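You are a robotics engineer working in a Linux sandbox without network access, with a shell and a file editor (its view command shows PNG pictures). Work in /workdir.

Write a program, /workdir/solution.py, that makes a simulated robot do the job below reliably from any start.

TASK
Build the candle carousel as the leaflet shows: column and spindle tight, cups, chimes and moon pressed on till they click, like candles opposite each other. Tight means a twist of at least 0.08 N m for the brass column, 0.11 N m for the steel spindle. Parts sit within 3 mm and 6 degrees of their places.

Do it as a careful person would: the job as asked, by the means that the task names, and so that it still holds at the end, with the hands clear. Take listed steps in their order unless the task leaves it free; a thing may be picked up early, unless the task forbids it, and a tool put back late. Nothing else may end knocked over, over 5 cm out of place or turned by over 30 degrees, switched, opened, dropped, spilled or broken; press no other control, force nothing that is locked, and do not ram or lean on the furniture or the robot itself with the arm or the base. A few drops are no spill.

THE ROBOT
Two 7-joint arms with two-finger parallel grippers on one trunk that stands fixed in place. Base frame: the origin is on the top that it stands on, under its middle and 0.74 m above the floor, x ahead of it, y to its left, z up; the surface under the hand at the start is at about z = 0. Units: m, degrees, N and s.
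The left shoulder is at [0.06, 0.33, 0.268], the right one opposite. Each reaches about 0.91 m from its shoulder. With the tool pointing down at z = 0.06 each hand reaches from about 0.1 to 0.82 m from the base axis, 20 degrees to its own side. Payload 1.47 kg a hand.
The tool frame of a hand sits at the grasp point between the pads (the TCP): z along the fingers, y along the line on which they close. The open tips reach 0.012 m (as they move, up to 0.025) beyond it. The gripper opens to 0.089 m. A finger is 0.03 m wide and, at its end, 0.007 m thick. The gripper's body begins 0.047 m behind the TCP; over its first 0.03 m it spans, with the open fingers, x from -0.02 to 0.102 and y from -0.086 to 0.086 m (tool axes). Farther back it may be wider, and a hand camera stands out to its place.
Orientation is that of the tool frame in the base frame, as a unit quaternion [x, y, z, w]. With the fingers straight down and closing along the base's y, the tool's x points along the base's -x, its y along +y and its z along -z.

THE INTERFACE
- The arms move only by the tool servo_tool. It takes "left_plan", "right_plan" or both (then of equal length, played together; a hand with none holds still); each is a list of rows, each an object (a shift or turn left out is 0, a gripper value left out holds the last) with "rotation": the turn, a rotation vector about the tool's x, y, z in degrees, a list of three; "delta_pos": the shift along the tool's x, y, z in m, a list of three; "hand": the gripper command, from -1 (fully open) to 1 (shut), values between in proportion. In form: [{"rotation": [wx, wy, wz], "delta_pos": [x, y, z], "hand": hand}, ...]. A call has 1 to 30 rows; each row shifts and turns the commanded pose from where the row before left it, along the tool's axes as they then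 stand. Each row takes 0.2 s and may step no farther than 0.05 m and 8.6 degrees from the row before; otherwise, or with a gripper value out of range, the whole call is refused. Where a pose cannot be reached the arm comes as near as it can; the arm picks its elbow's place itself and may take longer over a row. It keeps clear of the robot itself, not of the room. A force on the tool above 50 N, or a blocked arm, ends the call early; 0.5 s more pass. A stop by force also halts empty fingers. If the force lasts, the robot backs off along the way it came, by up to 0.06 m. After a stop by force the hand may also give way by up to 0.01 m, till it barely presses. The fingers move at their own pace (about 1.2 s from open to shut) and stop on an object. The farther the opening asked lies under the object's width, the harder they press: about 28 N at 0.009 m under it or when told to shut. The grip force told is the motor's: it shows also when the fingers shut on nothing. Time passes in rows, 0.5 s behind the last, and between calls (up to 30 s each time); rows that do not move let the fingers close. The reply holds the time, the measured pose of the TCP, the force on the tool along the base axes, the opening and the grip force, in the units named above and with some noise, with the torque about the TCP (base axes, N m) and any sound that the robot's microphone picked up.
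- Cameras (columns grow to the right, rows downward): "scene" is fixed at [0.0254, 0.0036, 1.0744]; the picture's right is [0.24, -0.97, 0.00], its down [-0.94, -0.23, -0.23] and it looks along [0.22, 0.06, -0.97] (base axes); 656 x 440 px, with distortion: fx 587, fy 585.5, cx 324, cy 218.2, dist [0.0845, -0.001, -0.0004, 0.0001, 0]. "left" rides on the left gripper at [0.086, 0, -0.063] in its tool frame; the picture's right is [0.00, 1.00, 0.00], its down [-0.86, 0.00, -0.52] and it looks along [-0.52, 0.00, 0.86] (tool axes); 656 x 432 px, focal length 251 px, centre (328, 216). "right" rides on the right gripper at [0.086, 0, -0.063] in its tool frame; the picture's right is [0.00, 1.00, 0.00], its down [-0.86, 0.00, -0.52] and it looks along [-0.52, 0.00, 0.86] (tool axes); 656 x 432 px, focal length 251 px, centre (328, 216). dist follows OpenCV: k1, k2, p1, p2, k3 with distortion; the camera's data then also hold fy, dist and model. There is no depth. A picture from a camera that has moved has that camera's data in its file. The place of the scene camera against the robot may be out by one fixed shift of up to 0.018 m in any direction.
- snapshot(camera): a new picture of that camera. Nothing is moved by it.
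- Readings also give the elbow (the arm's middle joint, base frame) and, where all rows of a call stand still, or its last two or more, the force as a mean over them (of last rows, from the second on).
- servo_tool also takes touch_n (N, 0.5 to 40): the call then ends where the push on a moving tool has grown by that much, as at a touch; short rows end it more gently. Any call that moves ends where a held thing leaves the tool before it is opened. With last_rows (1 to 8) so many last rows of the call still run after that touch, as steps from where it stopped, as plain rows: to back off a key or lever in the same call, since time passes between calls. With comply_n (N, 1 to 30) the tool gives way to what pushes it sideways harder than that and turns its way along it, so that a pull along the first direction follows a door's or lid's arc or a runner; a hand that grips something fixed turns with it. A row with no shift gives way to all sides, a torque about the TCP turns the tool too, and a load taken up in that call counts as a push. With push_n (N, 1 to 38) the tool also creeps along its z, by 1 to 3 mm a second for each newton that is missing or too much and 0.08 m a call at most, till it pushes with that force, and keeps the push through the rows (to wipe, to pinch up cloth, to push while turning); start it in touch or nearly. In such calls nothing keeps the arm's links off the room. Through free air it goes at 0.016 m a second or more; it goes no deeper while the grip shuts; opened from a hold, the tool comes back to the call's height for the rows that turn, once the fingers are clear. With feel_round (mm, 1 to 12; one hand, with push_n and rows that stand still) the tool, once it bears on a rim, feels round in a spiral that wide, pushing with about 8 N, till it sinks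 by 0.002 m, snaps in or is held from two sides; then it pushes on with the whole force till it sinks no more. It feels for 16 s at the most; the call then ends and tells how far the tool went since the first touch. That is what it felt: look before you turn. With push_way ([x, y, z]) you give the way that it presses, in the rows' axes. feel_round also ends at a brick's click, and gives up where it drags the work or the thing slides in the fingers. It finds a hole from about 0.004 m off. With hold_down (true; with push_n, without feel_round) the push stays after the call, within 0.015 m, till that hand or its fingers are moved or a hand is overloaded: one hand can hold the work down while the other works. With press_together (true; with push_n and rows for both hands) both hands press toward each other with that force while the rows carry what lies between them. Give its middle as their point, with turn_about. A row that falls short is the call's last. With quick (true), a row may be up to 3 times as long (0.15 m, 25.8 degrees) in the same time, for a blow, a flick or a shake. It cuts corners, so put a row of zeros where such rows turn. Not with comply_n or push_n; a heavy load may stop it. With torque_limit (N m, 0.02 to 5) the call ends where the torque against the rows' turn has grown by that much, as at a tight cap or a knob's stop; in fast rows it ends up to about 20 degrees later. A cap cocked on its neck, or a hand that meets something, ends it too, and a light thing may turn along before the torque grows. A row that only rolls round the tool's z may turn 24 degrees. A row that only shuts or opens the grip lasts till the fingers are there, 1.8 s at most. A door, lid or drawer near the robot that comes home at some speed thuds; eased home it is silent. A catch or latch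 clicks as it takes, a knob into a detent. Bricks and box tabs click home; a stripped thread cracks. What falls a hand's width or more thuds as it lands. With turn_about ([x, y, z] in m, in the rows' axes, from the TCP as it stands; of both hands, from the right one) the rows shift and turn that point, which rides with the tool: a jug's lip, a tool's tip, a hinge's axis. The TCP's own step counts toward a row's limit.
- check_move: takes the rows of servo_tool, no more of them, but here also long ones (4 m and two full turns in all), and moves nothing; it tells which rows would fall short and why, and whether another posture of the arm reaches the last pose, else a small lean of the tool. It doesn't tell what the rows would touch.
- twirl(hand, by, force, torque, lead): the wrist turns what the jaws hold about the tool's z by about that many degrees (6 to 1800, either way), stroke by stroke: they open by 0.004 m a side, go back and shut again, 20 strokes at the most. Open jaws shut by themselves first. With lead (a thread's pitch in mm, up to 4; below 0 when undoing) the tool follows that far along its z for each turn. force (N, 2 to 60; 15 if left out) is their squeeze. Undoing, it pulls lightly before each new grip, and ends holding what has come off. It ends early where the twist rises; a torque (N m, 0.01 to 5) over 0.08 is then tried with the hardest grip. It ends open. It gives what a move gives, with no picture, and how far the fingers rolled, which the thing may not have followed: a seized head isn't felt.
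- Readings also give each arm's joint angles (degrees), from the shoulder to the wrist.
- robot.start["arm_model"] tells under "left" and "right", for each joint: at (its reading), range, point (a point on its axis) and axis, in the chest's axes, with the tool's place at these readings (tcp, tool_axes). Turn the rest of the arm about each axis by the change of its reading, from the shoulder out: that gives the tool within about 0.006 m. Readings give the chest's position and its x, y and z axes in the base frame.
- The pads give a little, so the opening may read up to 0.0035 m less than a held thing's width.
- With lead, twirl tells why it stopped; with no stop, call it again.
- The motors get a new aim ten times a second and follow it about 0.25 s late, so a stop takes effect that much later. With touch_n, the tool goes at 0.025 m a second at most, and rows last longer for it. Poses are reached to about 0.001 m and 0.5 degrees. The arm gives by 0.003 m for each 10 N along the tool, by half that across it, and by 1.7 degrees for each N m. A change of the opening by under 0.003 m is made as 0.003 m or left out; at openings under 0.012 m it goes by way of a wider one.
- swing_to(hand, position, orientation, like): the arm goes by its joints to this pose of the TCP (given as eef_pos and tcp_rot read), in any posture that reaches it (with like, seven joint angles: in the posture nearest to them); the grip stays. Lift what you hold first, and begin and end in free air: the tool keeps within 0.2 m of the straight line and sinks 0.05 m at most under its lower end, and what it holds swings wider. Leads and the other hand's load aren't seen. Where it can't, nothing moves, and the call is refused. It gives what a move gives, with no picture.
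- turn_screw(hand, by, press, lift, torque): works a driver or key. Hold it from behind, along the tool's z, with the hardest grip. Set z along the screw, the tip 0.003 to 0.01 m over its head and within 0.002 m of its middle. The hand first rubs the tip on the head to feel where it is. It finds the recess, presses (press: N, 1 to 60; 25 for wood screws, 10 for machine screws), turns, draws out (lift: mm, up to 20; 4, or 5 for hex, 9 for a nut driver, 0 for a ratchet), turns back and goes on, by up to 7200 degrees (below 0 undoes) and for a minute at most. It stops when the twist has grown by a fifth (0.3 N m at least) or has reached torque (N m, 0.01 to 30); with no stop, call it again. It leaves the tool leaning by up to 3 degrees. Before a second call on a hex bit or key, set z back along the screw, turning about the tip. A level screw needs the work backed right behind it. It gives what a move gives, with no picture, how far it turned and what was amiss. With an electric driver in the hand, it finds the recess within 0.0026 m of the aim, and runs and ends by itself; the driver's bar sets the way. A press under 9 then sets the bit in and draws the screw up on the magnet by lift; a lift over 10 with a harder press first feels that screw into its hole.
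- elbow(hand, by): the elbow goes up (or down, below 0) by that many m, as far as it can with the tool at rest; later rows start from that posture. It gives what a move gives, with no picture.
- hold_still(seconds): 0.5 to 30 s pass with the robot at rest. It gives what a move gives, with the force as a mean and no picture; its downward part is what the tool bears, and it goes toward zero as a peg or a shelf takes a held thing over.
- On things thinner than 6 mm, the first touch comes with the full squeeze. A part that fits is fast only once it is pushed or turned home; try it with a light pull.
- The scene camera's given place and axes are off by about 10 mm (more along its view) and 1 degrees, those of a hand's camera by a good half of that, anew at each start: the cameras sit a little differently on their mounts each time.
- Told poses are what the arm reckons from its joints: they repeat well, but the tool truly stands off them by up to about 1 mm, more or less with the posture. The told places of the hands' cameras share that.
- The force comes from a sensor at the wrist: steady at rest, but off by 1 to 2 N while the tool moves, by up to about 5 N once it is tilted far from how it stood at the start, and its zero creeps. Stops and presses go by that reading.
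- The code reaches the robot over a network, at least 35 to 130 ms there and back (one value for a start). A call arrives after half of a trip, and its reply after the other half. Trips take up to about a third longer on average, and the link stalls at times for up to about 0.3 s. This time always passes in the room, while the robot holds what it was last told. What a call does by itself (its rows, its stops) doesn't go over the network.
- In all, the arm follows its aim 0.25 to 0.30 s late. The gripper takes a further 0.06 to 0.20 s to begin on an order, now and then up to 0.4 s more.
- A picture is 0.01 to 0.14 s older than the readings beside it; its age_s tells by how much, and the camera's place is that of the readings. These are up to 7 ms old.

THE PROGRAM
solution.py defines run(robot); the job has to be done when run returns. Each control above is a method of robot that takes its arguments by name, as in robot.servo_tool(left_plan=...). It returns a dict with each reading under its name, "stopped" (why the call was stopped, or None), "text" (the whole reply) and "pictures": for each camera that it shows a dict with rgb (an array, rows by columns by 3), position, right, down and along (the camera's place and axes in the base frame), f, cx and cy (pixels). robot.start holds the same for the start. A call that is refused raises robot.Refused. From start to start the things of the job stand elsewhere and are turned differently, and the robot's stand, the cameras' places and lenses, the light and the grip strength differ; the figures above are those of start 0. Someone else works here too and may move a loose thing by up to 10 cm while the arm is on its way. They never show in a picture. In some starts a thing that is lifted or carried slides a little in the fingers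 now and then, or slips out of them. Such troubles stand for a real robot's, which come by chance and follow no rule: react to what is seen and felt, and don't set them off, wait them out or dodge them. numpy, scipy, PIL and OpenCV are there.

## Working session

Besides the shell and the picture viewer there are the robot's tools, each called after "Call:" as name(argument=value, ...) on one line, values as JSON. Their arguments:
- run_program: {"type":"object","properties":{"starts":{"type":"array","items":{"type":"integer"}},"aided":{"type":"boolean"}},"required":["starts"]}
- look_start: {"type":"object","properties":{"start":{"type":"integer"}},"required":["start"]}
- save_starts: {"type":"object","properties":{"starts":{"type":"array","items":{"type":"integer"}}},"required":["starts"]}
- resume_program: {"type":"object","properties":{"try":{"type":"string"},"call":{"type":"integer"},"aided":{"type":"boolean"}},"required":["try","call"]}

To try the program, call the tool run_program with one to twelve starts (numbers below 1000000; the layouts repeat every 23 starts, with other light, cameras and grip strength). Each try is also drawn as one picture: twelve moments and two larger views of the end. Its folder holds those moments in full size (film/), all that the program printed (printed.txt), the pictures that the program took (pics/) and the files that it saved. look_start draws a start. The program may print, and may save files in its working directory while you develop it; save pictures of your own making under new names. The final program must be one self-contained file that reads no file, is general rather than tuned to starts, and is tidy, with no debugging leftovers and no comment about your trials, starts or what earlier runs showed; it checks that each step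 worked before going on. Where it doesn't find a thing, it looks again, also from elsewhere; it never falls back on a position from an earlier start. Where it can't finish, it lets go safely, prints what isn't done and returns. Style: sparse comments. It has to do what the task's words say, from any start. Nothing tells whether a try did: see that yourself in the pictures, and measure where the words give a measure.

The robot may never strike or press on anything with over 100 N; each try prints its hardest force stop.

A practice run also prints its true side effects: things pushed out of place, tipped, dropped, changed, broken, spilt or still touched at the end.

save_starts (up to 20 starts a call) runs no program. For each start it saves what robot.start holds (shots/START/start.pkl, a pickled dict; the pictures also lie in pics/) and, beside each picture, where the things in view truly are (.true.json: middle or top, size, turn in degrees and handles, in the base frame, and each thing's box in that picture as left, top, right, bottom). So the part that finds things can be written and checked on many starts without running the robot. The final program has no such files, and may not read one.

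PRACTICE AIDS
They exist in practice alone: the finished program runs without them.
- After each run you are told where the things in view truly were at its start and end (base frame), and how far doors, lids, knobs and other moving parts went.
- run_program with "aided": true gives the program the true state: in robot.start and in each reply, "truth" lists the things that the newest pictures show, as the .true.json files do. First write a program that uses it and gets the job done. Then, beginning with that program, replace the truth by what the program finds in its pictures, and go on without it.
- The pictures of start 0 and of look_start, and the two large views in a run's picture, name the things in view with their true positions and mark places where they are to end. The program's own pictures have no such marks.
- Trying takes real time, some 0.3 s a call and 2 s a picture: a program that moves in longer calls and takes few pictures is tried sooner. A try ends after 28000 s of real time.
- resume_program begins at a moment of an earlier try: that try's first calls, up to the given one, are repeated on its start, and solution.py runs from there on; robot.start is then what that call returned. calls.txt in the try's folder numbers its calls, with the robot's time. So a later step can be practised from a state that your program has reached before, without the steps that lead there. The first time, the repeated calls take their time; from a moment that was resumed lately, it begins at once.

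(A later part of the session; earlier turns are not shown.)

```bash
cd /workdir && grep -h -B4 'slipped out' runs/03[0-9]_start*/log.txt | grep -v 'PRINT\|< fetch\|< place\|< align' | cut -c1-230 | head -150
```

```text
#943 t1476   . servo r [ 420.  -437.4   51.6] F [-0.9 -1.  -0.1] Mz 0.08 o 6.1 
#943 t1476 > lift right
#944 t1477   . servo r [ 417.7 -436.    51.8] F [ 0.  -1.6 -0.2] Mz 0.07 o 6.1 
#945 t1480   . servo r [ 417.7 -435.7   69.1] F [-0.8 -1.5 -0.5] Mz 0.09 o 0.0  !! stopped in row 11 (right hand): the held thing left the tool; =
#945 t1480 < lift TROUBLE the vane slipped out of the fingers
#945 t1480 < pick TROUBLE the vane slipped out of the fingers
--
#955 t1450   . servo r [ 105.1 -487.8   37.4] F [ 0.7 -0.2  0.8] Mz 0.05 o 1.5 
#955 t1450 > lift right
#956 t1452   . servo r [ 104.9 -487.9   54.4] F [0.6 0.  0.7] Mz 0.02 o 1.5 
#957 t1454   . servo r [ 105.5 -487.8  117.7] F [ 0.7 -0.1  0.6] Mz 0.03 o 0.0  !! stopped in row 3 (right hand): the held thing left the tool; =
#957 t1454 < pick TROUBLE the vane slipped out of the fingers
--
#758 t1192   . servo r [ 516.6 -356.9   42.2] F [0.  0.5 0.2] Mz -0.02 o 6.1 
#758 t1192 > lift right
#759 t1195   . servo r [ 517.6 -356.9   58.8] F [0.1 0.5 0.1] Mz -0.02 o 6.1 
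#760 t1196   . servo r [ 517.2 -357.   122. ] F [0.  0.3 0.1] Mz 0.00 o 0.0  !! stopped in row 3 (right hand): the held thing left the tool; =
#760 t1196 < pick TROUBLE the vane slipped out of the fingers
--
#977 t1530   . servo r [ 369.1 -281.   110.2] F [-0.2 -0.3  0.2] Mz -0.02 o 14.1 
#977 t1530 < pick grasp [0. 0. 7.] w13.7 fam None lean 10 
#977 t1530 > hand_over right
#978 t1534   . swing r [ 344.  -559.9  225.6] F [-0.6 -0.2  1.4] Mz 0.01 o 0.0 q [-30 -23  -9 141  -3  58   4] off 81 !! heard: thud | stopped (right hand): the held thing left the tool; =
#978 t1534 < hand_over TROUBLE the moon slipped out of the fingers
--
#1020 t1520   . servo r [ 469.4 -161.9   49. ] F [-0.8 -0.2 -0.4] Mz 0.02 o 14.0 
#1020 t1520 > lift right
#1021 t1522   . servo r [ 469.7 -162.3   66.1] F [-0.7 -0.4 -0.7] Mz 0.02 o 14.0 
#1022 t1524   . servo r [ 470.  -162.3  108. ] F [-0.7 -0.2 -0.5] Mz 0.02 o 0.0  !! stopped in row 2 (right hand): the held thing left the tool; =
#1022 t1524 < pick TROUBLE the moon slipped out of the fingers
--
#183 t347   . servo r [199.7 -80.   27.2] F [-0.2 -0.3  0.8] Mz 0.00 o 17.3 
#183 t347 > lift right
#184 t349   . servo r [199.6 -80.4  43.5] F [-0.2 -0.3 -0.2] Mz 0.00 o 17.3 
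#185 t351   . servo r [199.3 -80.8 151.5] F [-0.3 -0.4  0.4] Mz 0.00 o 0.0  !! stopped in row 5 (right hand): the held thing left the tool; =
#185 t351 < pick TROUBLE the bar slipped out of the fingers
--
#460 t763 > place left
#460 t763 > bring left
#461 t764   . swing l [437.  -70.5 205.7] F [-6.3 -6.2  0.1] Mz -0.02 o 0.0 q [ 45  16   1 100   0  64 -58] off 23 !! heard: thud | stopped (left hand): the held thing left the tool; =
#461 t764 < bring TROUBLE the cup slipped out of the fingers
--
#1324 t2503   . servo r [196.4 -95.6  39.1] F [1.8 0.3 1.3] Mz 0.05 o 29.5 
#1325 t2504   . servo r [196.4 -95.6  39.2] F [1.8 0.  1.6] Mz 0.05 o 19.2 
#1325 t2504 > lift right
#1326 t2507   . servo r [196.8 -95.6  56.2] F [1.9 0.4 1.1] Mz 0.05 o 0.0  !! stopped in row 11 (right hand): the held thing left the tool; =
#1326 t2507 < lift TROUBLE the cup slipped out of the fingers
#1326 t2507 < pick TROUBLE the cup slipped out of the fingers
--
#1768 t3154   . servo r [ 502.2 -346.1  109.4] F [1.1 1.  1.9] Mz -0.03 o 13.7 
#1768 t3154 < pick grasp [0. 0. 7.] w13.7 fam None lean 10 
#1768 t3154 > hand_over right
#1769 t3156   . swing r [ 312.7 -656.   253.7] F [ -9.8 -11.2   9.6] Mz 0.03 o 0.0 q [-48 -13  -3 127  -4  64  78] off 11 !! heard: thud | stopped (right hand): the held thing left the tool; =
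#1769 t3156 < hand_over TROUBLE the moon slipped out of the fingers
--
#837 t1287 > lift right
#838 t1288   . servo r [ 299.2 -280.1   52. ] F [ 0.8 -0.2  0.7] Mz 0.06 o 6.1 
#839 t1291   . servo r [ 299.4 -280.2   69.7] F [ 1.  -0.1  0.5] Mz 0.07 o 6.1 
#840 t1292   . servo r [ 298.6 -280.1  110.1] F [1.  0.  0.9] Mz 0.05 o 0.0  !! stopped in row 2 (right hand): the held thing left the tool; =
#840 t1292 < pick TROUBLE the vane slipped out of the fingers
--
#988 t1515 > place right
#988 t1515 > bring right
#989 t1516   . swing r [ 416.6 -436.3  110.6] F [-0.7  0.7  1.5] Mz 0.04 o 0.0 q [  5  -7 -10 148 -42  44 -62] off 95 !! stopped (right hand): the held thing left the tool; =
#989 t1516 < bring TROUBLE the vane slipped out of the fingers
--
#511 t844   . servo l [382.5 210.9  57.3] F [-0.4 -0.6  0.7] Mz -0.02 o 27.6 
#512 t846   . servo l [382.5 210.9  57.2] F [-0.5 -0.6  0.7] Mz -0.03 o 19.5 
#512 t846 > lift left
#513 t849   . servo l [382.6 211.   73.9] F [-0.4 -0.6  0.4] Mz -0.02 o 0.0  !! stopped in row 11 (left hand): the held thing left the tool; =
#513 t849 < lift TROUBLE the cup slipped out of the fingers
#513 t849 < pick TROUBLE the cup slipped out of the fingers
--
#901 t1443 > lift right
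#902 t1444   . servo r [ 302.6 -385.6   50.4] F [-0.4 -1.1  0.1] Mz -0.03 o 5.9 
#903 t1447   . servo r [ 302.2 -385.4   67.6] F [ 0.2  0.2 -0.2] Mz 0.00 o 5.9 
#904 t1448   . servo r [ 302.1 -385.4  110.2] F [ 0.4  0.2 -0.1] Mz -0.02 o 0.0 
#904 t1448 < pick TROUBLE the vane slipped out of the fingers
--
#292 t564   . servo r [ 265.4 -118.1   57.6] F [-0.6  0.5  0.2] Mz 0.02 o 12.8 
#292 t564 > lift right
#293 t567   . servo r [ 265.5 -117.9   74.8] F [-0.4  0.6 -0.2] Mz 0.01 o 12.8 
#294 t568   . servo r [ 265.8 -118.4  168.8] F [-0.4  0.4  0.3] Mz 0.01 o 0.0  !! stopped in row 4 (right hand): the held thing left the tool; =
#294 t568 < pick TROUBLE the chime slipped out of the fingers
--
#1012 t1650 > lift right
#1013 t1651   . servo r [ 426.1 -236.    51. ] F [-0.7  0.4 -0. ] Mz 0.05 o 6.0 
#1014 t1654   . servo r [ 426.1 -236.3   67.8] F [-1.1  1.  -0.5] Mz 0.05 o 6.0 
#1015 t1655   . servo r [ 425.5 -236.1  110. ] F [-0.9  0.9 -0.3] Mz 0.03 o 0.0  !! stopped in row 2 (right hand): the held thing left the tool; =
#1015 t1655 < pick TROUBLE the vane slipped out of the fingers
--
#978 t1539   . servo r [ 346.8 -197.9   47.9] F [ 0.7  0.5 -1.3] Mz 0.00 o 14.1 
#978 t1539 > lift right
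#979 t1542   . servo r [ 347.1 -197.8   65.3] F [ 0.6  0.3 -1.9] Mz 0.00 o 14.1 
#980 t1543   . servo r [ 346.6 -198.   106.8] F [ 0.6  0.3 -1.5] Mz 0.00 o 0.0  !! stopped in row 2 (right hand): the held thing left the tool; =
#980 t1543 < pick TROUBLE the moon slipped out of the fingers
--
#363 t673   . servo r [ 315.3 -319.2   59.2] F [-0.   0.   0.3] Mz 0.02 o 12.9  !! head pan, tilt: [-23.8, 54.1]
#363 t673 > lift right
#364 t676   . servo r [ 315.  -319.5   76.5] F [ 0.   0.1 -0.4] Mz 0.02 o 12.9  !! head pan, tilt: [-23.8, 54.1]
#365 t678   . servo r [ 314.9 -319.6  167.2] F [0.2 0.3 0. ] Mz 0.03 o 0.0  !! head pan, tilt: [-23.8, 54.1] | heard: thud | stopped in row 4 (right hand): the held thing left the tool; =
#365 t678 < pick TROUBLE the chime slipped out of the fingers
--
#504 t870   . servo l [321.  136.7  57.4] F [ 0.6 -0.6  0.3] Mz 0.00 o 28.9  !! head pan, tilt: [-23.8, 54.1]
#505 t871   . servo l [321.7 136.3  57.5] F [ 0.5 -0.4  0.6] Mz 0.01 o 19.4  !! head pan, tilt: [-23.8, 54.1]
#505 t871 > lift left
#506 t874   . servo l [321.5 136.5  74.6] F [ 0.4 -0.3  0.4] Mz 0.00 o 0.0  !! head pan, tilt: [-23.8, 54.1] | stopped in row 11 (left hand): the held thing left the tool; =
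#506 t874 < lift TROUBLE the cup slipped out of the fingers
#506 t874 < pick TROUBLE the cup slipped out of the fingers
--
#406 t701   . servo l [463.4 187.4  57.1] F [ 0.5 -0.1  0. ] Mz 0.03 o 19.2 
#406 t701 > lift left
#407 t704   . servo l [463.2 187.5  73.9] F [ 0.8  0.5 -0.8] Mz 0.03 o 19.2 
#408 t705   . servo l [463.  187.1 164.4] F [0.6 0.  0.1] Mz 0.03 o 0.0  !! stopped in row 4 (left hand): the held thing left the tool; =
#408 t705 < pick TROUBLE the cup slipped out of the fingers
--
#958 t1460 < pick grasp [56.   0.   6.8] w1.4 fam None lean 29 
#958 t1460 > hand_over right
#959 t1465   . swing r [ 199.  -679.6  299.2] F [-0.2 -0.3 -0.3] Mz 0.01 o 1.6 q [-59 -20  -8 125  -3  75  84] off 2
#960 t1470   . swing r [ 420.  -227.1  178. ] F [-0.9 -0.5 -0.3] Mz -0.12 o 0.0 q [-17   6  -3 140  64  86 -96] off 3 !! heard: thud | stopped (right hand): the held thing left the tool; =
#960 t1470 < hand_over TROUBLE the vane slipped out of the fingers
--
#966 t1458   . servo r [ 309.4 -302.2  106.4] F [-0.5  0.3 -0.6] Mz 0.00 o 13.9 
#966 t1458 < pick grasp [0. 0. 7.] w13.7 fam None lean 6 
#966 t1458 > hand_over right
#967 t1461   . swing r [ 469.  -339.1  321.1] F [-0.5  1.2  3.9] Mz -0.01 o 0.0 q [  5 -13  -5 115  -3  79 143] off 34 !! heard: thud | stopped (right hand): the held thing left the tool; =
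#967 t1461 < hand_over TROUBLE the moon slipped out of the fingers
```

View /workdir/runs/034_start47/film.png

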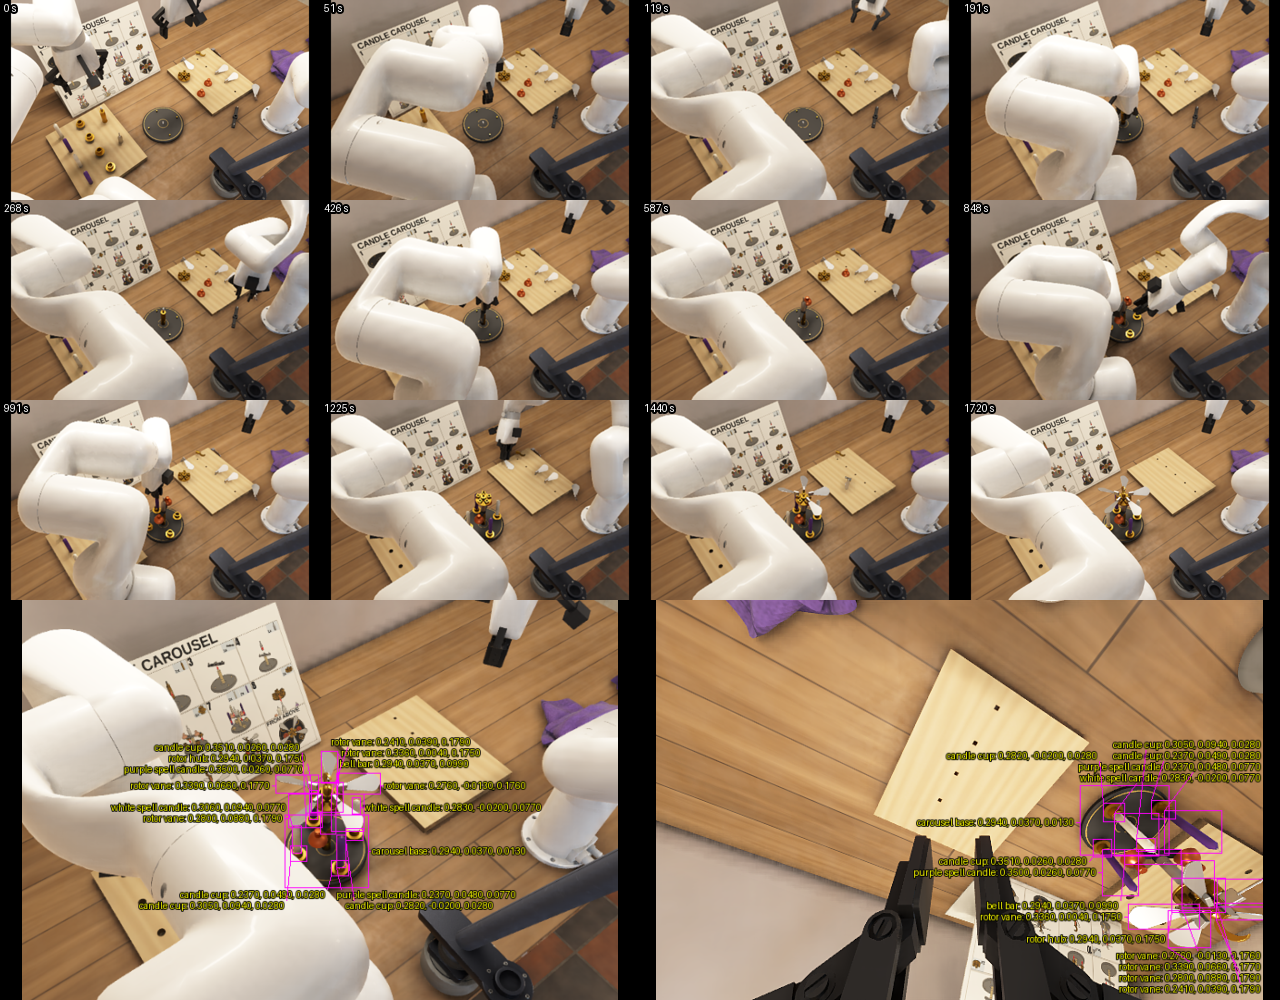

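```bash
cd /workdir && cat dev/src/i_scene.py dev/src/d_kin.py
```

```text
# ---------------------------------------------------------------- what is where

def slab(xs, ys, zs, spacing=400):
    return Body(Solid([block(xs, ys, zs)], spacing))


def easel(T, half):
    return Body(Solid([np.vstack([block((-1, 260), (-half, half), (0,)), block((145, 150), (-half, half), (260,))])], 30), T)


def side_wall(y):
    return Body(slab((-900, 900), (0, 500), (0, 1500)).shape, shift(y=y))


def back_wall(x):
    return Body(slab((0, 500), (-900, 900), (0, 1500)).shape, shift(x))


def merit_of(part):
    return part.merit


def view_doubts(views, mm):
    return {view.error: doubt(mm, 0.12) for view in views}


class Part(Body):
    """A part that is fitted has a host, and a seat in the host's frame."""

    def __init__(self, kind, T, shape=None):
        super().__init__(shape or shape_of(kind), T)
        self.kind, self.merit, self.host, self.seat = kind, 0.0, None, None

    def doubt(self, mm, tilt, yaw):
        return doubt(mm, (tilt, tilt, yaw if self.shape.turned else 1e-3), shift(*self.shape.middle))


class Scene:
    def __init__(self):
        self.parts, self.boards, self.base, self.misses = [], [], None, []
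        self.room = [slab((-300, 900), (-900, 900), (-50, 0)), slab((-120, 85), (-60, 60), (0, 135), 12),
                     slab((-110, 25), (-30, 30), (0, 900), 40)]
        self.wall, self.back, self.leaflet = side_wall(0.45), back_wall(0.66), easel(shift(0.46), 400)
        self.clutter = [slab((100, 550), (-500, 455), (0, 110), 60)]

    @property
    def fixtures(self):
        return [*self.room, self.wall, self.back, self.leaflet, *self.boards, *self.clutter]

    def solids(self, *without):
        return [body for body in (*self.boards, self.leaflet, *self.parts) if body not in without]

    def fitted(self, kind):
        return [part for part in self.parts if part.kind == kind and (part.host or part is self.base)]

    def loose(self, kind):
        return [part for part in self.parts if part.kind == kind and not part.host]

    def missing(self):
        return [kind for kind, (_, count, _) in KINDS.items() if sum(part.kind == kind for part in self.parts) < count]

    def unfitted(self):
        return [kind for kind in JOINTS for _ in range(KINDS[kind][1] - len(self.fitted(kind)))]

    def carousel(self):
        return [part for part in self.parts if part.host or part is self.base]

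    def level(self):
        """The height that no loose part reaches, wherever it is put."""
        return 0.018 + max([0.05] + [2 * shape_of(kind).middle[2] for kind in self.unfitted()])

    def top(self):
        return max(part.skin()[:, 2].max() for part in self.carousel())

    def floor(self, points):
        """Height of the surface under each point."""
        height = np.zeros(points.shape[:-1])
        for board in self.boards:
            height[(np.abs(apply(inv(board.T), points)[..., :2]) < (0.145, 0.12)).all(-1)] = 0.018
        if self.base:
            height[norm(points[..., :2] - self.base.T[:2, 3]) < 0.075] = 0.014
        return height

    def openness(self, points, part):
        """How good the points are for the part to lie at: near a hand, and far from other parts, edges and the robot."""
        rims = [body.skin() for body in (*self.solids(part), *self.room[1:])]
        rims += [circle(0.065, 0, 0.06, y) for y in (-0.33, 0.33)]
        room = cKDTree(np.vstack(rims)[:, :2]).query(points[:, :2])[0].clip(max=0.07)
        return room + 0.3 * norm(points - self.base.T[:3, 3]).clip(max=0.2) - 0.06 * norm(np.abs(points) - (0.34, 0.18, 0))

    def seats(self, kind):
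        """The places still free for a kind of part, as hosts and poses on them."""
        joint = JOINTS[kind]
        hosts = self.fitted(joint.host)
        if joint.host == "cup":
            bar = inv(self.fitted("bar")[0].T)
            hosts = [cup for cup in hosts if (np.prod(apply(bar, cup.T[:3, 3])[:2]) > 0) == (kind == "purple candle")]
        spots = [turn(EZ, bearing) @ shift(joint.radius * MM, 0, joint.level * MM) for bearing in joint.bearings]
        return [(host, spot) for host in hosts for spot in spots
                if not any(part.host is host and norm(part.seat[:3, 3] - spot[:3, 3]) < 0.006 for part in self.parts)]

    def attach(self, part, host, seat):
        sag = turn(EY, 2.6 * (part.kind == "vane"))
        part.host, part.seat = host, seat @ sag if part.shape.turned else shift(*seat[:3, 3])
        self.parts.append(self.parts.pop(self.parts.index(part)))
        self.settle()

    def detach(self, part):
        part.host = None
        for rider in self.parts:
            if rider.host is part:
                self.detach(rider)

    def settle(self):
        for part in self.parts:
            if part.host:
                part.T = part.host.T @ part.seat

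    def keep_turn(self, part):
        """Takes over how the bar or the hub is seen to be turned on its seat."""
        seen = inv(part.host.T) @ part.T if part.host else None
        if part.kind == "bar":
            part.seat = upright(part.seat[:3, 3], yaw_of(seen))
        if part.kind == "hub":
            part.seat = frame(seen[:3, :3], apply(part.seat, HUB_PIVOT) - seen[:3, :3] @ HUB_PIVOT)

    def locate_wall(self, views):
        """The side wall is where wood on the table meets paler plaster above it."""
        search, ys = Search(views, "paper"), np.arange(0.42, 0.85, 0.004)
        foot = np.stack(np.meshgrid(np.linspace(0.15, 0.7, 24), ys, [0.0]), -1)[:, :, 0]
        changes = [search.tint(i, foot + 0.012 * EZ) - search.tint(i, foot - 0.012 * EY) for i in range(len(views))]
        changes = np.clip(np.hstack(changes), -0.3, 0.8)
        step = np.nansum(changes, 1) / (np.isfinite(changes).sum(1) + 10)
        if step.max() > 0.2:
            self.wall = side_wall(ys[step > 0.8 * step.max()].mean() - 0.018)

    def locate_base(self, views):
        search = Search(views, "black", [self.leaflet])
        base = Part("base", search.standing(shape_of("base"), (0.12, 0.52), (-0.3, 0.25))[0])
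        fit([(view, base) for view in views], {base: doubt((8, 8, 0.01), 0.01)}, reaches=(6, 4, 3))
        search, yaws = Search(views, "brass"), np.arange(0, 90, 1.5)
        pins = np.array([apply(base.T @ turn(EZ, yaw + 45), circle(0.058, 0.019, n=4)) for yaw in yaws])
        glint = np.hstack([search.tint(i, pins) for i in range(len(views))])
        base.T = base.T @ turn(EZ, yaws[np.nansum(np.abs(glint - np.nanmedian(glint)).clip(max=1), 1).argmax()])
        return base

    def locate_fixtures(self, views):
        """Finds the base, the boards and the leaflet, and with them where the cameras truly sit."""
        base, pine, paper = self.locate_base(views), Search(views, "pine"), Search(views, "paper")
        things = [Body(shape_of("board"), pine.standing(shape_of("board"), (0.2, 0.47), ys)[0])
                  for ys in ((0.03, 0.5), (-0.55, -0.05))]
        things += [Body(shape_of("leaflet"), paper.standing(shape_of("leaflet"), (0.42, 0.62), (-0.3, 0.3))[0]), base]
        doubts = {thing: doubt((10, 10, 0.2), (0.03, 0.03, 3)) for thing in things}
        doubts.update({view.mount: doubt(6, 0.7) for view in views})
        fit([(view, thing) for view in views for thing in (*things, *view.fingers)], {**doubts, **view_doubts(views, 0.3)},
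            reaches=(9, 6, 4, 3, 2, 1.5), most=140)
        if min(rating(views, thing)[0] for thing in things) < 0.55:
            return False
        self.boards = [Body(Solid([block((-145, 145), (-120, 120), (0, 18))], 12), thing.T) for thing in things[:2]]
        self.leaflet, self.base, self.clutter, self.parts = easel(things[2].T, 213), base, [], [base]
        self.back = back_wall(self.leaflet.T[0, 3] + 0.185)
        return True

    def judge(self, search, kind, shape, T):
        """A part of the kind fitted to the views from T, with its merit; that is less where the fingers have missed it."""
        part, others = Part(kind, T, shape), self.solids()
        fit([(view, part) for view in search.views], {part: part.doubt((4, 4, 2), 6, 6)}, others, (4, 2.5, 1.5), 140)
        merit, weight = rating(search.views, part, others)
        gap = abs(hovering(shape, part.T[None], self.floor)[0])
        part.merit = merit * min(1, search.parted(part, others) / 0.5) * weight / (weight + 0.2)
        part.merit += 0.03 * (tilt_of(part.T) < 8) - min(0.1, 20 * max(0, gap - 0.002))
        part.merit -= 0.1 * sum(miss.kind == kind and norm(miss.middle() - part.middle()) < 0.006
                                and angle(miss.T[:3, 2], part.T[:3, 2]) < 20 for miss in self.misses)
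        return part

    def match(self, search, kinds, seed, known=None):
        """The likeliest part at the seed; one that is known already is also tried turned about."""
        tries = [(kind, *guess) for kind in kinds for guess in search.lying(kind, seed, self.floor, 2 if known else 1)]
        if known:
            tries += [(known.kind, shape_of(known.kind), T) for T in search.spun(shape_of(known.kind), known.T)]
        best = max([*(self.judge(search, *guess) for guess in tries), *[known] * bool(known)], key=merit_of, default=None)
        if best and best.merit > 0.4 and best is not known and best.shape is shape_of(best.kind):
            over = jogged(best.T[None], best.shape.skin.mean(0), np.r_[0, 0, 0, np.pi * best.T[:3, 0]][None])[0]
            best = max(best, self.judge(search, best.kind, best.shape, over), key=merit_of)
        return best

    def taken(self, points):
        """Whether a good share of the points lies in a part that is known."""
        return any(np.mean(part.shape.depth(apply(inv(part.T), points)).min(-1) < 0.004) > 0.35
                   for part in self.parts if part is not self.base)

    def searching(self, views, material):
        return Search(views, material, [self.leaflet, self.wall, self.back, *self.room[1:]])

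    def identify(self, views):
        """Looks in the views for every part that is missing."""
        def wanted(seed):
            return [kind for kind in self.missing() if material in KINDS[kind][0] and not self.taken(seed)]

        def accept(part, least):
            if part.merit > least and part.kind in self.missing() and not self.taken(part.skin()):
                self.parts.append(part)

        for material in dict.fromkeys(material for kind in self.missing() for material in KINDS[kind][0].split()):
            search, doubtful = self.searching(views, material), []
            for seed in search.seeds(self.floor, (-0.03, self.back.T[0, 3] - 0.04), (-0.6, self.wall.T[1, 3]))[:60]:
                part = self.match(search.near(seed), wanted(seed), seed)
                if part:
                    accept(part, 0.66)
                    doubtful.append([seed, part])
            for most in (6, 3, 3):
                doubtful = sorted((pair for pair in doubtful if wanted(pair[0])), key=lambda pair: -pair[1].merit)
                for pair in doubtful[:most]:
                    seed, part = pair
                    if kinds := wanted(seed):
                        pair[1] = self.match(search.near(seed), kinds, seed, part if part.kind in kinds else None) or part
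                        accept(pair[1], 0.62)
            for part in sorted((pair[1] for pair in doubtful), key=lambda part: -part.merit - 0.12 * (tilt_of(part.T) < 8)):
                accept(part, 0.38)


# ---------------------------------------------------------------- the arms

# Balls round the links of the stretched-out arm, from its shoulder: link, x, y, z, radius.
ARM_BALLS = np.array([
    (0, 0, 0, -0.24, 0.052), (0, 0, 0, -0.2, 0.052), (0, 0, 0, -0.16, 0.052), (0, 0, 0, -0.12, 0.052),
    (1, 0, 0, -0.08, 0.052), (1, 0, 0.01, -0.04, 0.054), (1, 0, 0, 0, 0.052), (1, 0, 0.04, 0, 0.052),
    (2, 0, 0.075, 0, 0.052), (2, 0, 0.075, 0.045, 0.048), (2, 0, 0.06, 0.085, 0.048), (2, 0, 0.02, 0.1, 0.05),
    (2, 0, 0, 0.125, 0.05), (2, 0, 0, 0.16, 0.05), (3, 0, 0, 0.2, 0.05), (3, 0.025, -0.005, 0.245, 0.052),
    (3, 0.0525, 0, 0.293, 0.05), (3, 0.0525, -0.04, 0.293, 0.05), (4, 0.0525, -0.075, 0.293, 0.05),
    (4, 0.025, -0.07, 0.33, 0.047), (4, 0, -0.045, 0.36, 0.047), (4, -0.025, -0.005, 0.38, 0.048),
    (4, -0.025, 0, 0.42, 0.047), (4, -0.025, 0, 0.46, 0.047), (5, -0.025, 0, 0.5, 0.046),
    (5, -0.025, -0.025, 0.53, 0.044), (5, -0.025, -0.06, 0.56, 0.038), (5, -0.025, -0.07, 0.6, 0.038),
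    (5, -0.025, -0.06, 0.6355, 0.044), (5, -0.025, -0.02, 0.6355, 0.044), (6, -0.025, 0.025, 0.6355, 0.044),
    (6, -0.063, 0.01, 0.64, 0.044), (6, -0.101, 0, 0.635, 0.044), (6, -0.101, 0, 0.665, 0.044),
    (6, -0.101, 0, 0.695, 0.044), (6, -0.101, 0, 0.725, 0.044)])
BALL_LINK = ARM_BALLS[:, 0].astype(int)
BALL_RADIUS = ARM_BALLS[:, 4]


class Arm:
    """Kinematics of one arm; joint angles in degrees, batched along the first axis."""

    def __init__(self, model, chest):
        back, points, axes = chest, [], []
        for point, axis, at in zip(np.array(model["point"]), unit(model["axis"]), model["at"]):
            points.append(apply(back, point))
            axes.append(back[:3, :3] @ axis)
            back = back @ shift(*point) @ turn(axis, -at) @ shift(*-point)
        self.tool = back @ frame(Rotation.from_matrix(np.array(model["tool_axes"]).T).as_matrix(), model["tcp"])
        self.points, self.axes = np.array(points), np.array(axes)
        self.spin = np.array([cross_matrix(w) for w in axes])
        self.spin2 = self.spin @ self.spin
        self.low, self.high = np.array(model["range"]).T
        self.shoulder = self.points[0]
        self.side = np.sign(self.axes[0, 2])
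        self.centres = self.shoulder + ARM_BALLS[:, 1:4] * (1, self.side, 1)

    def links(self, q):
        a = np.radians(q)[:, :, None, None]
        joint = np.zeros((len(q), 7, 4, 4))
        joint[..., :3, :3] = np.eye(3) + np.sin(a) * self.spin + (1 - np.cos(a)) * self.spin2
        joint[..., :3, 3] = self.points - (joint[..., :3, :3] @ self.points[:, :, None])[..., 0]
        joint[..., 3, 3] = 1
        out = np.empty((len(q), 8, 4, 4))
        out[:, 0] = np.eye(4)
        for i in range(7):
            out[:, i + 1] = out[:, i] @ joint[:, i]
        return out

    def pose(self, q):
        return self.links(np.atleast_2d(q))[:, 7] @ self.tool

    def balls(self, q):
        L = self.links(np.atleast_2d(q))[:, BALL_LINK]
        return (L[..., :3, :3] @ self.centres[:, :, None])[..., 0] + L[..., :3, 3]

    def solve(self, targets, q, rounds=30):
        """Joint angles near q that reach the targets, and which of them do."""
        q = np.array(q, float)
        for i in range(rounds + 1):
            L = self.links(q)
            T = L[:, 7] @ self.tool
            rot = Rotation.from_matrix(targets[..., :3, :3] @ T[:, :3, :3].transpose(0, 2, 1)).as_rotvec()
            miss = np.c_[targets[..., :3, 3] - T[:, :3, 3], 0.25 * rot]
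            if i == rounds or norm(miss).max(initial=0) < 2e-5:
                return q, norm(miss) < 3e-4
            w = (L[:, :7, :3, :3] @ self.axes[:, :, None])[..., 0]
            p = (L[:, :7, :3, :3] @ self.points[:, :, None])[..., 0] + L[:, :7, :3, 3]
            J = np.concatenate([np.cross(w, T[:, None, :3, 3] - p), 0.25 * w], 2)
            damping = (1e-5 + 0.02 * norm(miss))[:, None, None] * np.eye(6)
            step = np.degrees(J @ np.linalg.solve(J.transpose(0, 2, 1) @ J + damping, miss[..., None]))[..., 0]
            q += step / np.maximum(1, np.abs(step).max(1, keepdims=True) / 25)

    def room(self, q):
        return np.minimum(q - self.low, self.high - q).min(-1)

    def awkwardness(self, q):
        tight = np.maximum(0, 25 - np.minimum(q - self.low, self.high - q))
        straight_wrist = np.maximum(0, 25 - np.abs(q[..., 5]))
        elbow = self.balls(q)[:, 16, 2]
        twisted = (q[..., 2] / 150) ** 2 + (q[..., 4] / 170) ** 2 + 0.8 * (q[..., 5] < 0)
        return ((tight ** 2).sum(-1) + straight_wrist ** 2) / 300 + 8 * np.maximum(0, 0.52 - elbow) + twisted

    def postures(self, target, near=None):
        """Different joint sets that reach the target, within the joints' ranges."""
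        wrist = apply(target, (0, 0, -0.2)) - self.shoulder
        bearing = np.degrees(np.arctan2(wrist[1], wrist[0]))
        side = self.side
        seeds = np.array([(side * (bearing - swivel), -10, side * swivel, 125, roll, 60 if abs(roll) < 100 else -30, 0)
                          for swivel in (-60, -30, 0, 30, 60) for roll in (-150, -70, 0, 70, 150)], float)
        rot = Rotation.from_matrix(self.pose(seeds)[:, :3, :3].transpose(0, 2, 1) @ target[:3, :3]).as_quat()
        seeds[:, 6] = side * np.degrees(2 * np.arctan2(rot[:, 2], rot[:, 3]))
        if near is not None:
            seeds = np.vstack([near, seeds])
        q, reached = self.solve(target, seeds)
        q = (q + 178) % 360 - 178
        q[:, 3] = (q[:, 3] + 90) % 360 - 90
        return q[reached & (self.room(q) > 4)]

    def follow(self, q, poses):
        """The postures passed on straight lines through the poses from each of q; NaN where that fails."""
        path, here = [q], poses[0]
        for pose in poses[1:]:
            for T in steps(here, pose, 0.04, 20):
                q, reached = self.solve(T, q, 8)
                path.append(np.where((reached & (self.room(q) > 4))[:, None], q, np.nan))
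            here = pose
        return np.stack(path, 1)
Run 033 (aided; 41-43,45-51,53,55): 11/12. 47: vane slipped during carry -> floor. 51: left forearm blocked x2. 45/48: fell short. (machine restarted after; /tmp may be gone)
```

```bash
cd /workdir && cat dev/ex/dbg.py | head -150; ls runs/034_start51/raw | head -5; ls runs/034_start51/raw | wc -l; for d in runs/03*; do echo -n "$d $(wc -l < $d/log.txt 2>/dev/null) $(ls $d/ev 2>/dev/null | wc -l); "; done
```

```text
np.set_printoptions(precision=1,suppress=True,linewidth=200)
os.makedirs('raw',exist_ok=True); os.makedirs('ev',exist_ok=True)
_LOG=open('log.txt','w',buffering=1); _R=None
def log(*a): print('#%d t%.0f'%(_R.n,_R.t),*a,file=_LOG)
_print=print
def print(*a,**k):
    _print(*a,**k)
    if not k: log('PRINT',*a)
class Rec:
    def __init__(s,robot): s.r=robot; s.Refused=robot.Refused; s.start=robot.start; s.n=0; s.t=robot.start.get('time',0); s.last=robot.start; s.truth=robot.start.get('truth'); s.seen=set()
    def __getattr__(s,name):
        def f(**k):
            if time.time()-_T0>CAP: raise TimeoutError('cap')
            try: r=getattr(s.r,name)(**k)
            except s.r.Refused as e:
                log('REFUSED',name,k.get('hand'),str(e)[:70],np.round(k.get('like',0)),'from',np.round(s.last.get(k.get('hand','')+'_joint angles',0))); raise
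            s.n+=1; s.t=r.get('time',s.t)
            if name not in s.seen: s.seen.add(name); log('keys',name,list(r.keys()))
            if name=='snapshot':
                s.truth=r.get('truth'); s.file=os.path.abspath('raw/%04d.png'%s.n); cv2.imwrite(s.file,r['pictures'][k['camera']]['rgb'][:,:,::-1],[cv2.IMWRITE_PNG_COMPRESSION,1]); log('  . snap',k['camera'])
            else:
                s.last=r; h=k.get('hand') or ('left' if 'left_plan' in k else 'right')
                extra=[l for l in r['text'].split('\n') if l and not l.startswith(('left_','right_','time','chest')) and 'joints allow' not in l]
                e=' | '.join(extra).replace('the force on the tool changed by as much as was asked','TOUCH').replace("the commanded pose now lies on the row's line, as far along as the tool got",'').replace('the commanded pose is now the measured one','=')
                q=np.array(r[h+'_joint angles'])
                log('  .',name[:5],h[0],np.array(r[h+'_eef_pos'])*1000,'F',np.array(r.get(h+'_mean force',r[h+'_contact_force'])),'Mz %.2f'%r[h+'_moment'][2],'o %.1f'%(r[h+'_opening']*1000),
                    ('q %s off %.0f'%(q.round().astype(int),np.abs(q-k['like']).max()) if 'like' in k else ''),*(['!!',e[:300]] if e else []))
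            return r
        return f
NAMES={'bar':'bell bar','hub':'hub','base':'base'}
def true_of(part):
    ts=[t for t in (_R.truth or []) if (part.kind.split()[0] in t['name'])]
    if not ts: return ''
    t=min(ts,key=lambda t:norm(np.array(t['centre'])-part.middle())); return 'TRUE d%s y%s t%s'%((part.middle()-t['centre'])*1000,t['yaw'],t['tilt'])
_vi=View.__init__
def _init(s,p,m): _vi(s,p,m); _FILES[id(s.rgb)]=_R.file
View.__init__=_init
def traced(cls,name,after=None,keep=False):
    f=getattr(cls,name)
    def g(s,*a,**k):
        if keep: dump((s,a,k),'ev/%04d_%s.pkl'%(_R.n,name))
        brief=[getattr(x,'name',None) or getattr(x,'kind',None) or (x if isinstance(x,str) else '') for x in (s,*a)]
        log('>',name,*filter(None,brief)); c=time.process_time()
        try: r=f(s,*a,**k)
        except Trouble as e: log('< %s TROUBLE'%name,e); raise
        c=time.process_time()-c
        if after: log('<',name,after(r,s,*a,**k),'cpu %.1f'%c if c>1 else '')
        return r
    setattr(cls,name,g)
def _parts(s): return ''.join('\n      %s %s m%.2f %s'%(p.kind,pr(p.T),p.merit,true_of(p)) for p in s.parts)
traced(Cell,'survey',lambda r,s:'wall %.3f missing %s'%(s.wall.T[1,3],s.missing())+_parts(s))
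traced(Cell,'search',lambda r,s,*a:s.missing())
traced(Scene,'identify',lambda r,s,v:'%d views, missing %s'%(len(v),s.missing()),True)
traced(Scene,'locate_fixtures',lambda r,s,v:r,True)
traced(Cell,'inspect',lambda r,s,p:'%d views m%.2f'%(len(r[1]),p.merit)+(' -> %s m%.2f moved %s %s'%(pr(r[0].T),r[0].merit,dv(p.T,r[0].T),true_of(r[0])) if r[0] else ' GONE %s'%pr(p.T)))
traced(Cell,'fetch',lambda r,s,k:r and r.name,True)
traced(Cell,'pick',lambda r,s,h,p,v,g,*a:'grasp %s w%.1f fam %s lean %.0f'%(g.centre*1000,g.width*1000,g.family,tilt_of(h.T@inv(DOWN))),True)
for _n in ('hand_over','set_down','drag','bring','place','recheck','find_carousel','recover','screw','approach'): traced(Cell,_n,None,_n in('place','hand_over'))
traced(Cell,'check_carousel',lambda r,s,v:'%s %s %.2f/%.2f'%(r,pr(s.base.T),*rating(v,s.base,s.solids())),True)
traced(Cell,'measure',lambda r,s,h,v,host,e:'%.2f slid %s'%(r,dv(inv(h.grasp.T),h.grip))+(' host %s %.2f'%(pr(host.T),rating([*v,*e],host,s.solids())[0]) if host else ''),True)
traced(Cell,'follow_slide',lambda r,s,h,v:'%d views slid %s'%(len(v),dv(inv(h.grasp.T),h.grip)),True)
traced(Cell,'face',lambda r,s,p,v:'%s seat yaw %.1f %.2f'%(pr(p.T),yaw_of(p.seat),rating(v,p,s.solids())[0]),True)
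traced(Cell,'review',None,True); traced(Hand,'lift')
traced(Cell,'bites',lambda r,s,*a:r)
traced(Cell,'insert',lambda r,s,h,host,seat,o:'%s left %s'%(r,(h.tool[:3,3]-(host.T@seat@inv(h.grip))[:3,3])*1000),True)
traced(Cell,'sits',lambda r,s,p,v:'%s %s %.2f %s'%(r,pr(p.T),rating(v,p,s.solids())[0],true_of(p)),True)
_travel=Hand.travel
def _tr(s,way,*a):
    c=time.process_time(); r=_travel(s,way,*a)
    if not r or time.process_time()-c>3: log('travel',s.name,r,'cpu %.1f'%(time.process_time()-c))
    return r
Hand.travel=_tr
_run=run
RESUME=STOP=None; CAP=4000; _T0=time.time(); MOST=99
def run(robot):
    global _R
    _R=Rec(robot); t=time.time(); cells=[]; init=Cell.__init__
    def made(s,r):
        s.misses=[]
        if RESUME:
            c,a,k=load(RESUME,_R); s.__dict__.update(c.__dict__)
            for h in s.hands.values(): h.cell=s; h.aim=None
            s.call('hold_still',seconds=0.5); Cell.survey=lambda s:None
        else: init(s,r)
        if STOP:
            old=Cell.fetch; Cell.fetch=lambda s,kind:old(s,kind) if kind!=STOP else 1/0
        rec=Cell.recover; n=[0]
        def counted(s):
            n[0]+=1
            if n[0]>MOST: raise TimeoutError('troubles')
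            rec(s)
        Cell.recover=counted
        cells.append(s)
    Cell.__init__=made
    try: _run(_R)
    except Exception as e: print('ERR',repr(e),[(f.name,f.lineno) for f in traceback.extract_tb(e.__traceback__) if f.name not in 'fg'][-6:])
    print('end: unfitted',len(cells[0].unfitted()),'calls',_R.n,'t %.0f wall %.0f cpu %.0f'%(_R.t,time.time()-t,time.process_time()))
0001.png
0002.png
0005.png
0007.png
0009.png
202
runs/030_start0 1656 185; runs/030_start1 2424 206; runs/030_start13 1689 189; runs/030_start14 1759 201; runs/030_start17 1587 182; runs/030_start18 1631 194; runs/030_start19 1528 176; runs/030_start20 2665 238; runs/030_start21 2007 217; runs/030_start3 1754 213; runs/030_start4 1651 197; runs/030_start5 1542 180; runs/031_start1 1640 187; runs/031_start20 1795 197; runs/031_start22 1505 177; runs/031_start25 1631 186; runs/031_start29 2049 189; runs/031_start30 1480 179; runs/031_start31 1540 179; runs/031_start32 1439 173; runs/031_start33 1508 178; runs/031_start38 1611 192; runs/031_start39 1573 191; runs/031_start44 1707 191; runs/032_start23 1584 178; runs/032_start24 1584 178; runs/032_start26 1552 179; runs/032_start27 1574 175; runs/032_start28 1530 177; runs/032_start34 1527 178; runs/032_start35 1540 179; runs/032_start36 1836 202; runs/032_start37 1587 182; runs/032_start40 1598 183; runs/032_start52 1625 182; runs/032_start54 1537 172; runs/034_start45 1506 177; runs/034_start47 1654 186; runs/034_start48 1549 185; runs/034_start51 1566 193; 
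```

```bash
cd /workdir && cat dev/ev.py dev/ex/pk.py dev/mock.sh; ls dev dev/ex; head -5 runs/034_start51/calls.txt | cut -c1-300
```

```text
exec(open('/workdir/dev/lib.py').read())
exec(open('/workdir/dev/ex/pk.py').read())
def out(ims,cols=4): sheet(ims,'/workdir/dev/v/a.png',cols=cols)
_load=load
def load(pat,robot=None):
    c,a,k=_load(pat,robot)
    cell=c if isinstance(c,Scene) else c.cell
    if not hasattr(cell,'back'): cell.back=back_wall(cell.leaflet.T[0,3]+0.185)
    cell.__dict__.setdefault('misses',[]); Body.carrier=None
    for h in cell.hands.values(): h.__dict__.setdefault('shunned',[])
    return c,a,k
import pickle,io,os,time,traceback,glob
_G=globals(); _KEYS={}
def _keyed(name):
    f=_G[name]
    def g(*a,**k):
        r=f(*a,**k); _KEYS[id(r)]=(name,a,k); return r
    _G[name]=g
_keyed('shape_of'); _keyed('gripper_shape')
class _P(pickle.Pickler):
    def persistent_id(s,o):
        if isinstance(o,type) and _G.get(o.__name__) is o and o.__module__==Cell.__module__: return ('class',o.__name__)
        if id(o) in _KEYS and isinstance(o,Solid): return ('call',)+_KEYS[id(o)]
        if type(o).__name__=='Rec': return ('robot',)
        if isinstance(o,np.ndarray) and o.ndim==3 and o.shape[0]>400 and id(o) in _FILES: return ('rgb',_FILES[id(o)])
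_FILES={}
class _U(pickle.Unpickler):
    robot=None; cache={}
    def persistent_load(s,p):
        if p[0]=='class': return _G[p[1]]
        if p[0]=='call': return _G[p[1]](*p[2],**p[3])
        if p[0]=='robot': return s.robot
        if p[0]=='rgb':
            a=cv2.GaussianBlur(cv2.imread(p[1])[:,:,::-1].astype(np.float32),(0,0),0.6); _FILES[id(a)]=p[1]; return a
def dump(o,f):
    with open(f,'wb') as h: _P(h,4).dump(o)
def load(pat,robot=None):
    u=_U(open(sorted(glob.glob(pat if pat[0]=='/' else '/workdir/runs/'+pat))[0],'rb')); u.robot=robot; return u.load()
def pr(T): return '[%.1f %.1f %.1f] y%.1f t%.1f'%(*(T[:3,3]*1000),yaw_of(T),tilt_of(T))
def dv(A,B): return '[%.1f %.1f %.1f | %.1f %.1f %.1f]'%tuple(untwist(inv(A)@B)*np.r_[[1000]*3,[57.3]*3])
def overlay(view,bodies,others=(),centre=None,half=70,scale=3):
    c=view.project(bodies[0].middle()) if centre is None else np.array(centre,float)
    o=np.round(np.clip(c,0,view.size)-half); M=np.array([[scale,0,-o[0]*scale],[0,scale,-o[1]*scale]],float)
    im=cv2.warpAffine(view.rgb[:,:,::-1].copy(),M,(int(2*half*scale),)*2,flags=cv2.INTER_CUBIC)
    im=(255*np.clip(im/255,0,1)**0.8).astype(np.uint8)
    for b in bodies:
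        idx,outer=view.contour(b,list(others)+list(bodies),200)
        if len(idx)==0: continue
        _,uv,n=view.lines(b,idx)
        for p,k in zip((uv-o)*scale,outer>0.5): cv2.circle(im,(int(p[0]*8),int(p[1]*8)),7,(255,0,0) if k else (0,160,0),-1,cv2.LINE_AA,3)
    return cv2.rotate(im,cv2.ROTATE_180)
export OMP_NUM_THREADS=1; cd /workdir; (timeout 540 python3 -u dev/mock.py "${1:-[0,1,2,3,4,6,7]}" > /tmp/a.txt 2>&1 & timeout 540 python3 -u dev/mock.py "${2:-[10,13,14,16,17,19,20,22]}" > /tmp/b.txt 2>&1; wait); cat /tmp/a.txt /tmp/b.txt | grep -v '^GAVE' | uniq -c | sed -e 's/chi\/r chi\/r cup\/l cup\/l cup\/l cup\/l pur\/l pur\/l whi\/l whi\/l/../; s/survey\[9, 8\] col\/l roll... //; s/spi\/l roll... //' | cut -c1-260
dev:
ba0.py
ba1.py
ba2.py
build.py
data.py
det.sh
diag.py
dims.py
ed.py
ev.py
ex
exlib.py
ins.py
keep
lib.py
mdbg.py
mock.py
mock.sh
off.py
p0.pkl
sheet.py
show.py
smoke.py
src
src_old
sv.py
t1.py
t2.py
t3.py
t_arm.py
t_c.py
t_close.py
t_col.py
t_det.py
t_drop.py
t_fix.py
t_kin.py
t_m.py
t_meas.py
t_p.py
t_r.py
t_w.py
v
vdet.py
vdet2.py

dev/ex:
dbg.py
e1.py
e2.py
h.py
pk.py
1 0.1 s snapshot
2 0.3 s snapshot
3 7.2 s swing_to
4 9.3 s swing_to
5 9.4 s snapshot
```

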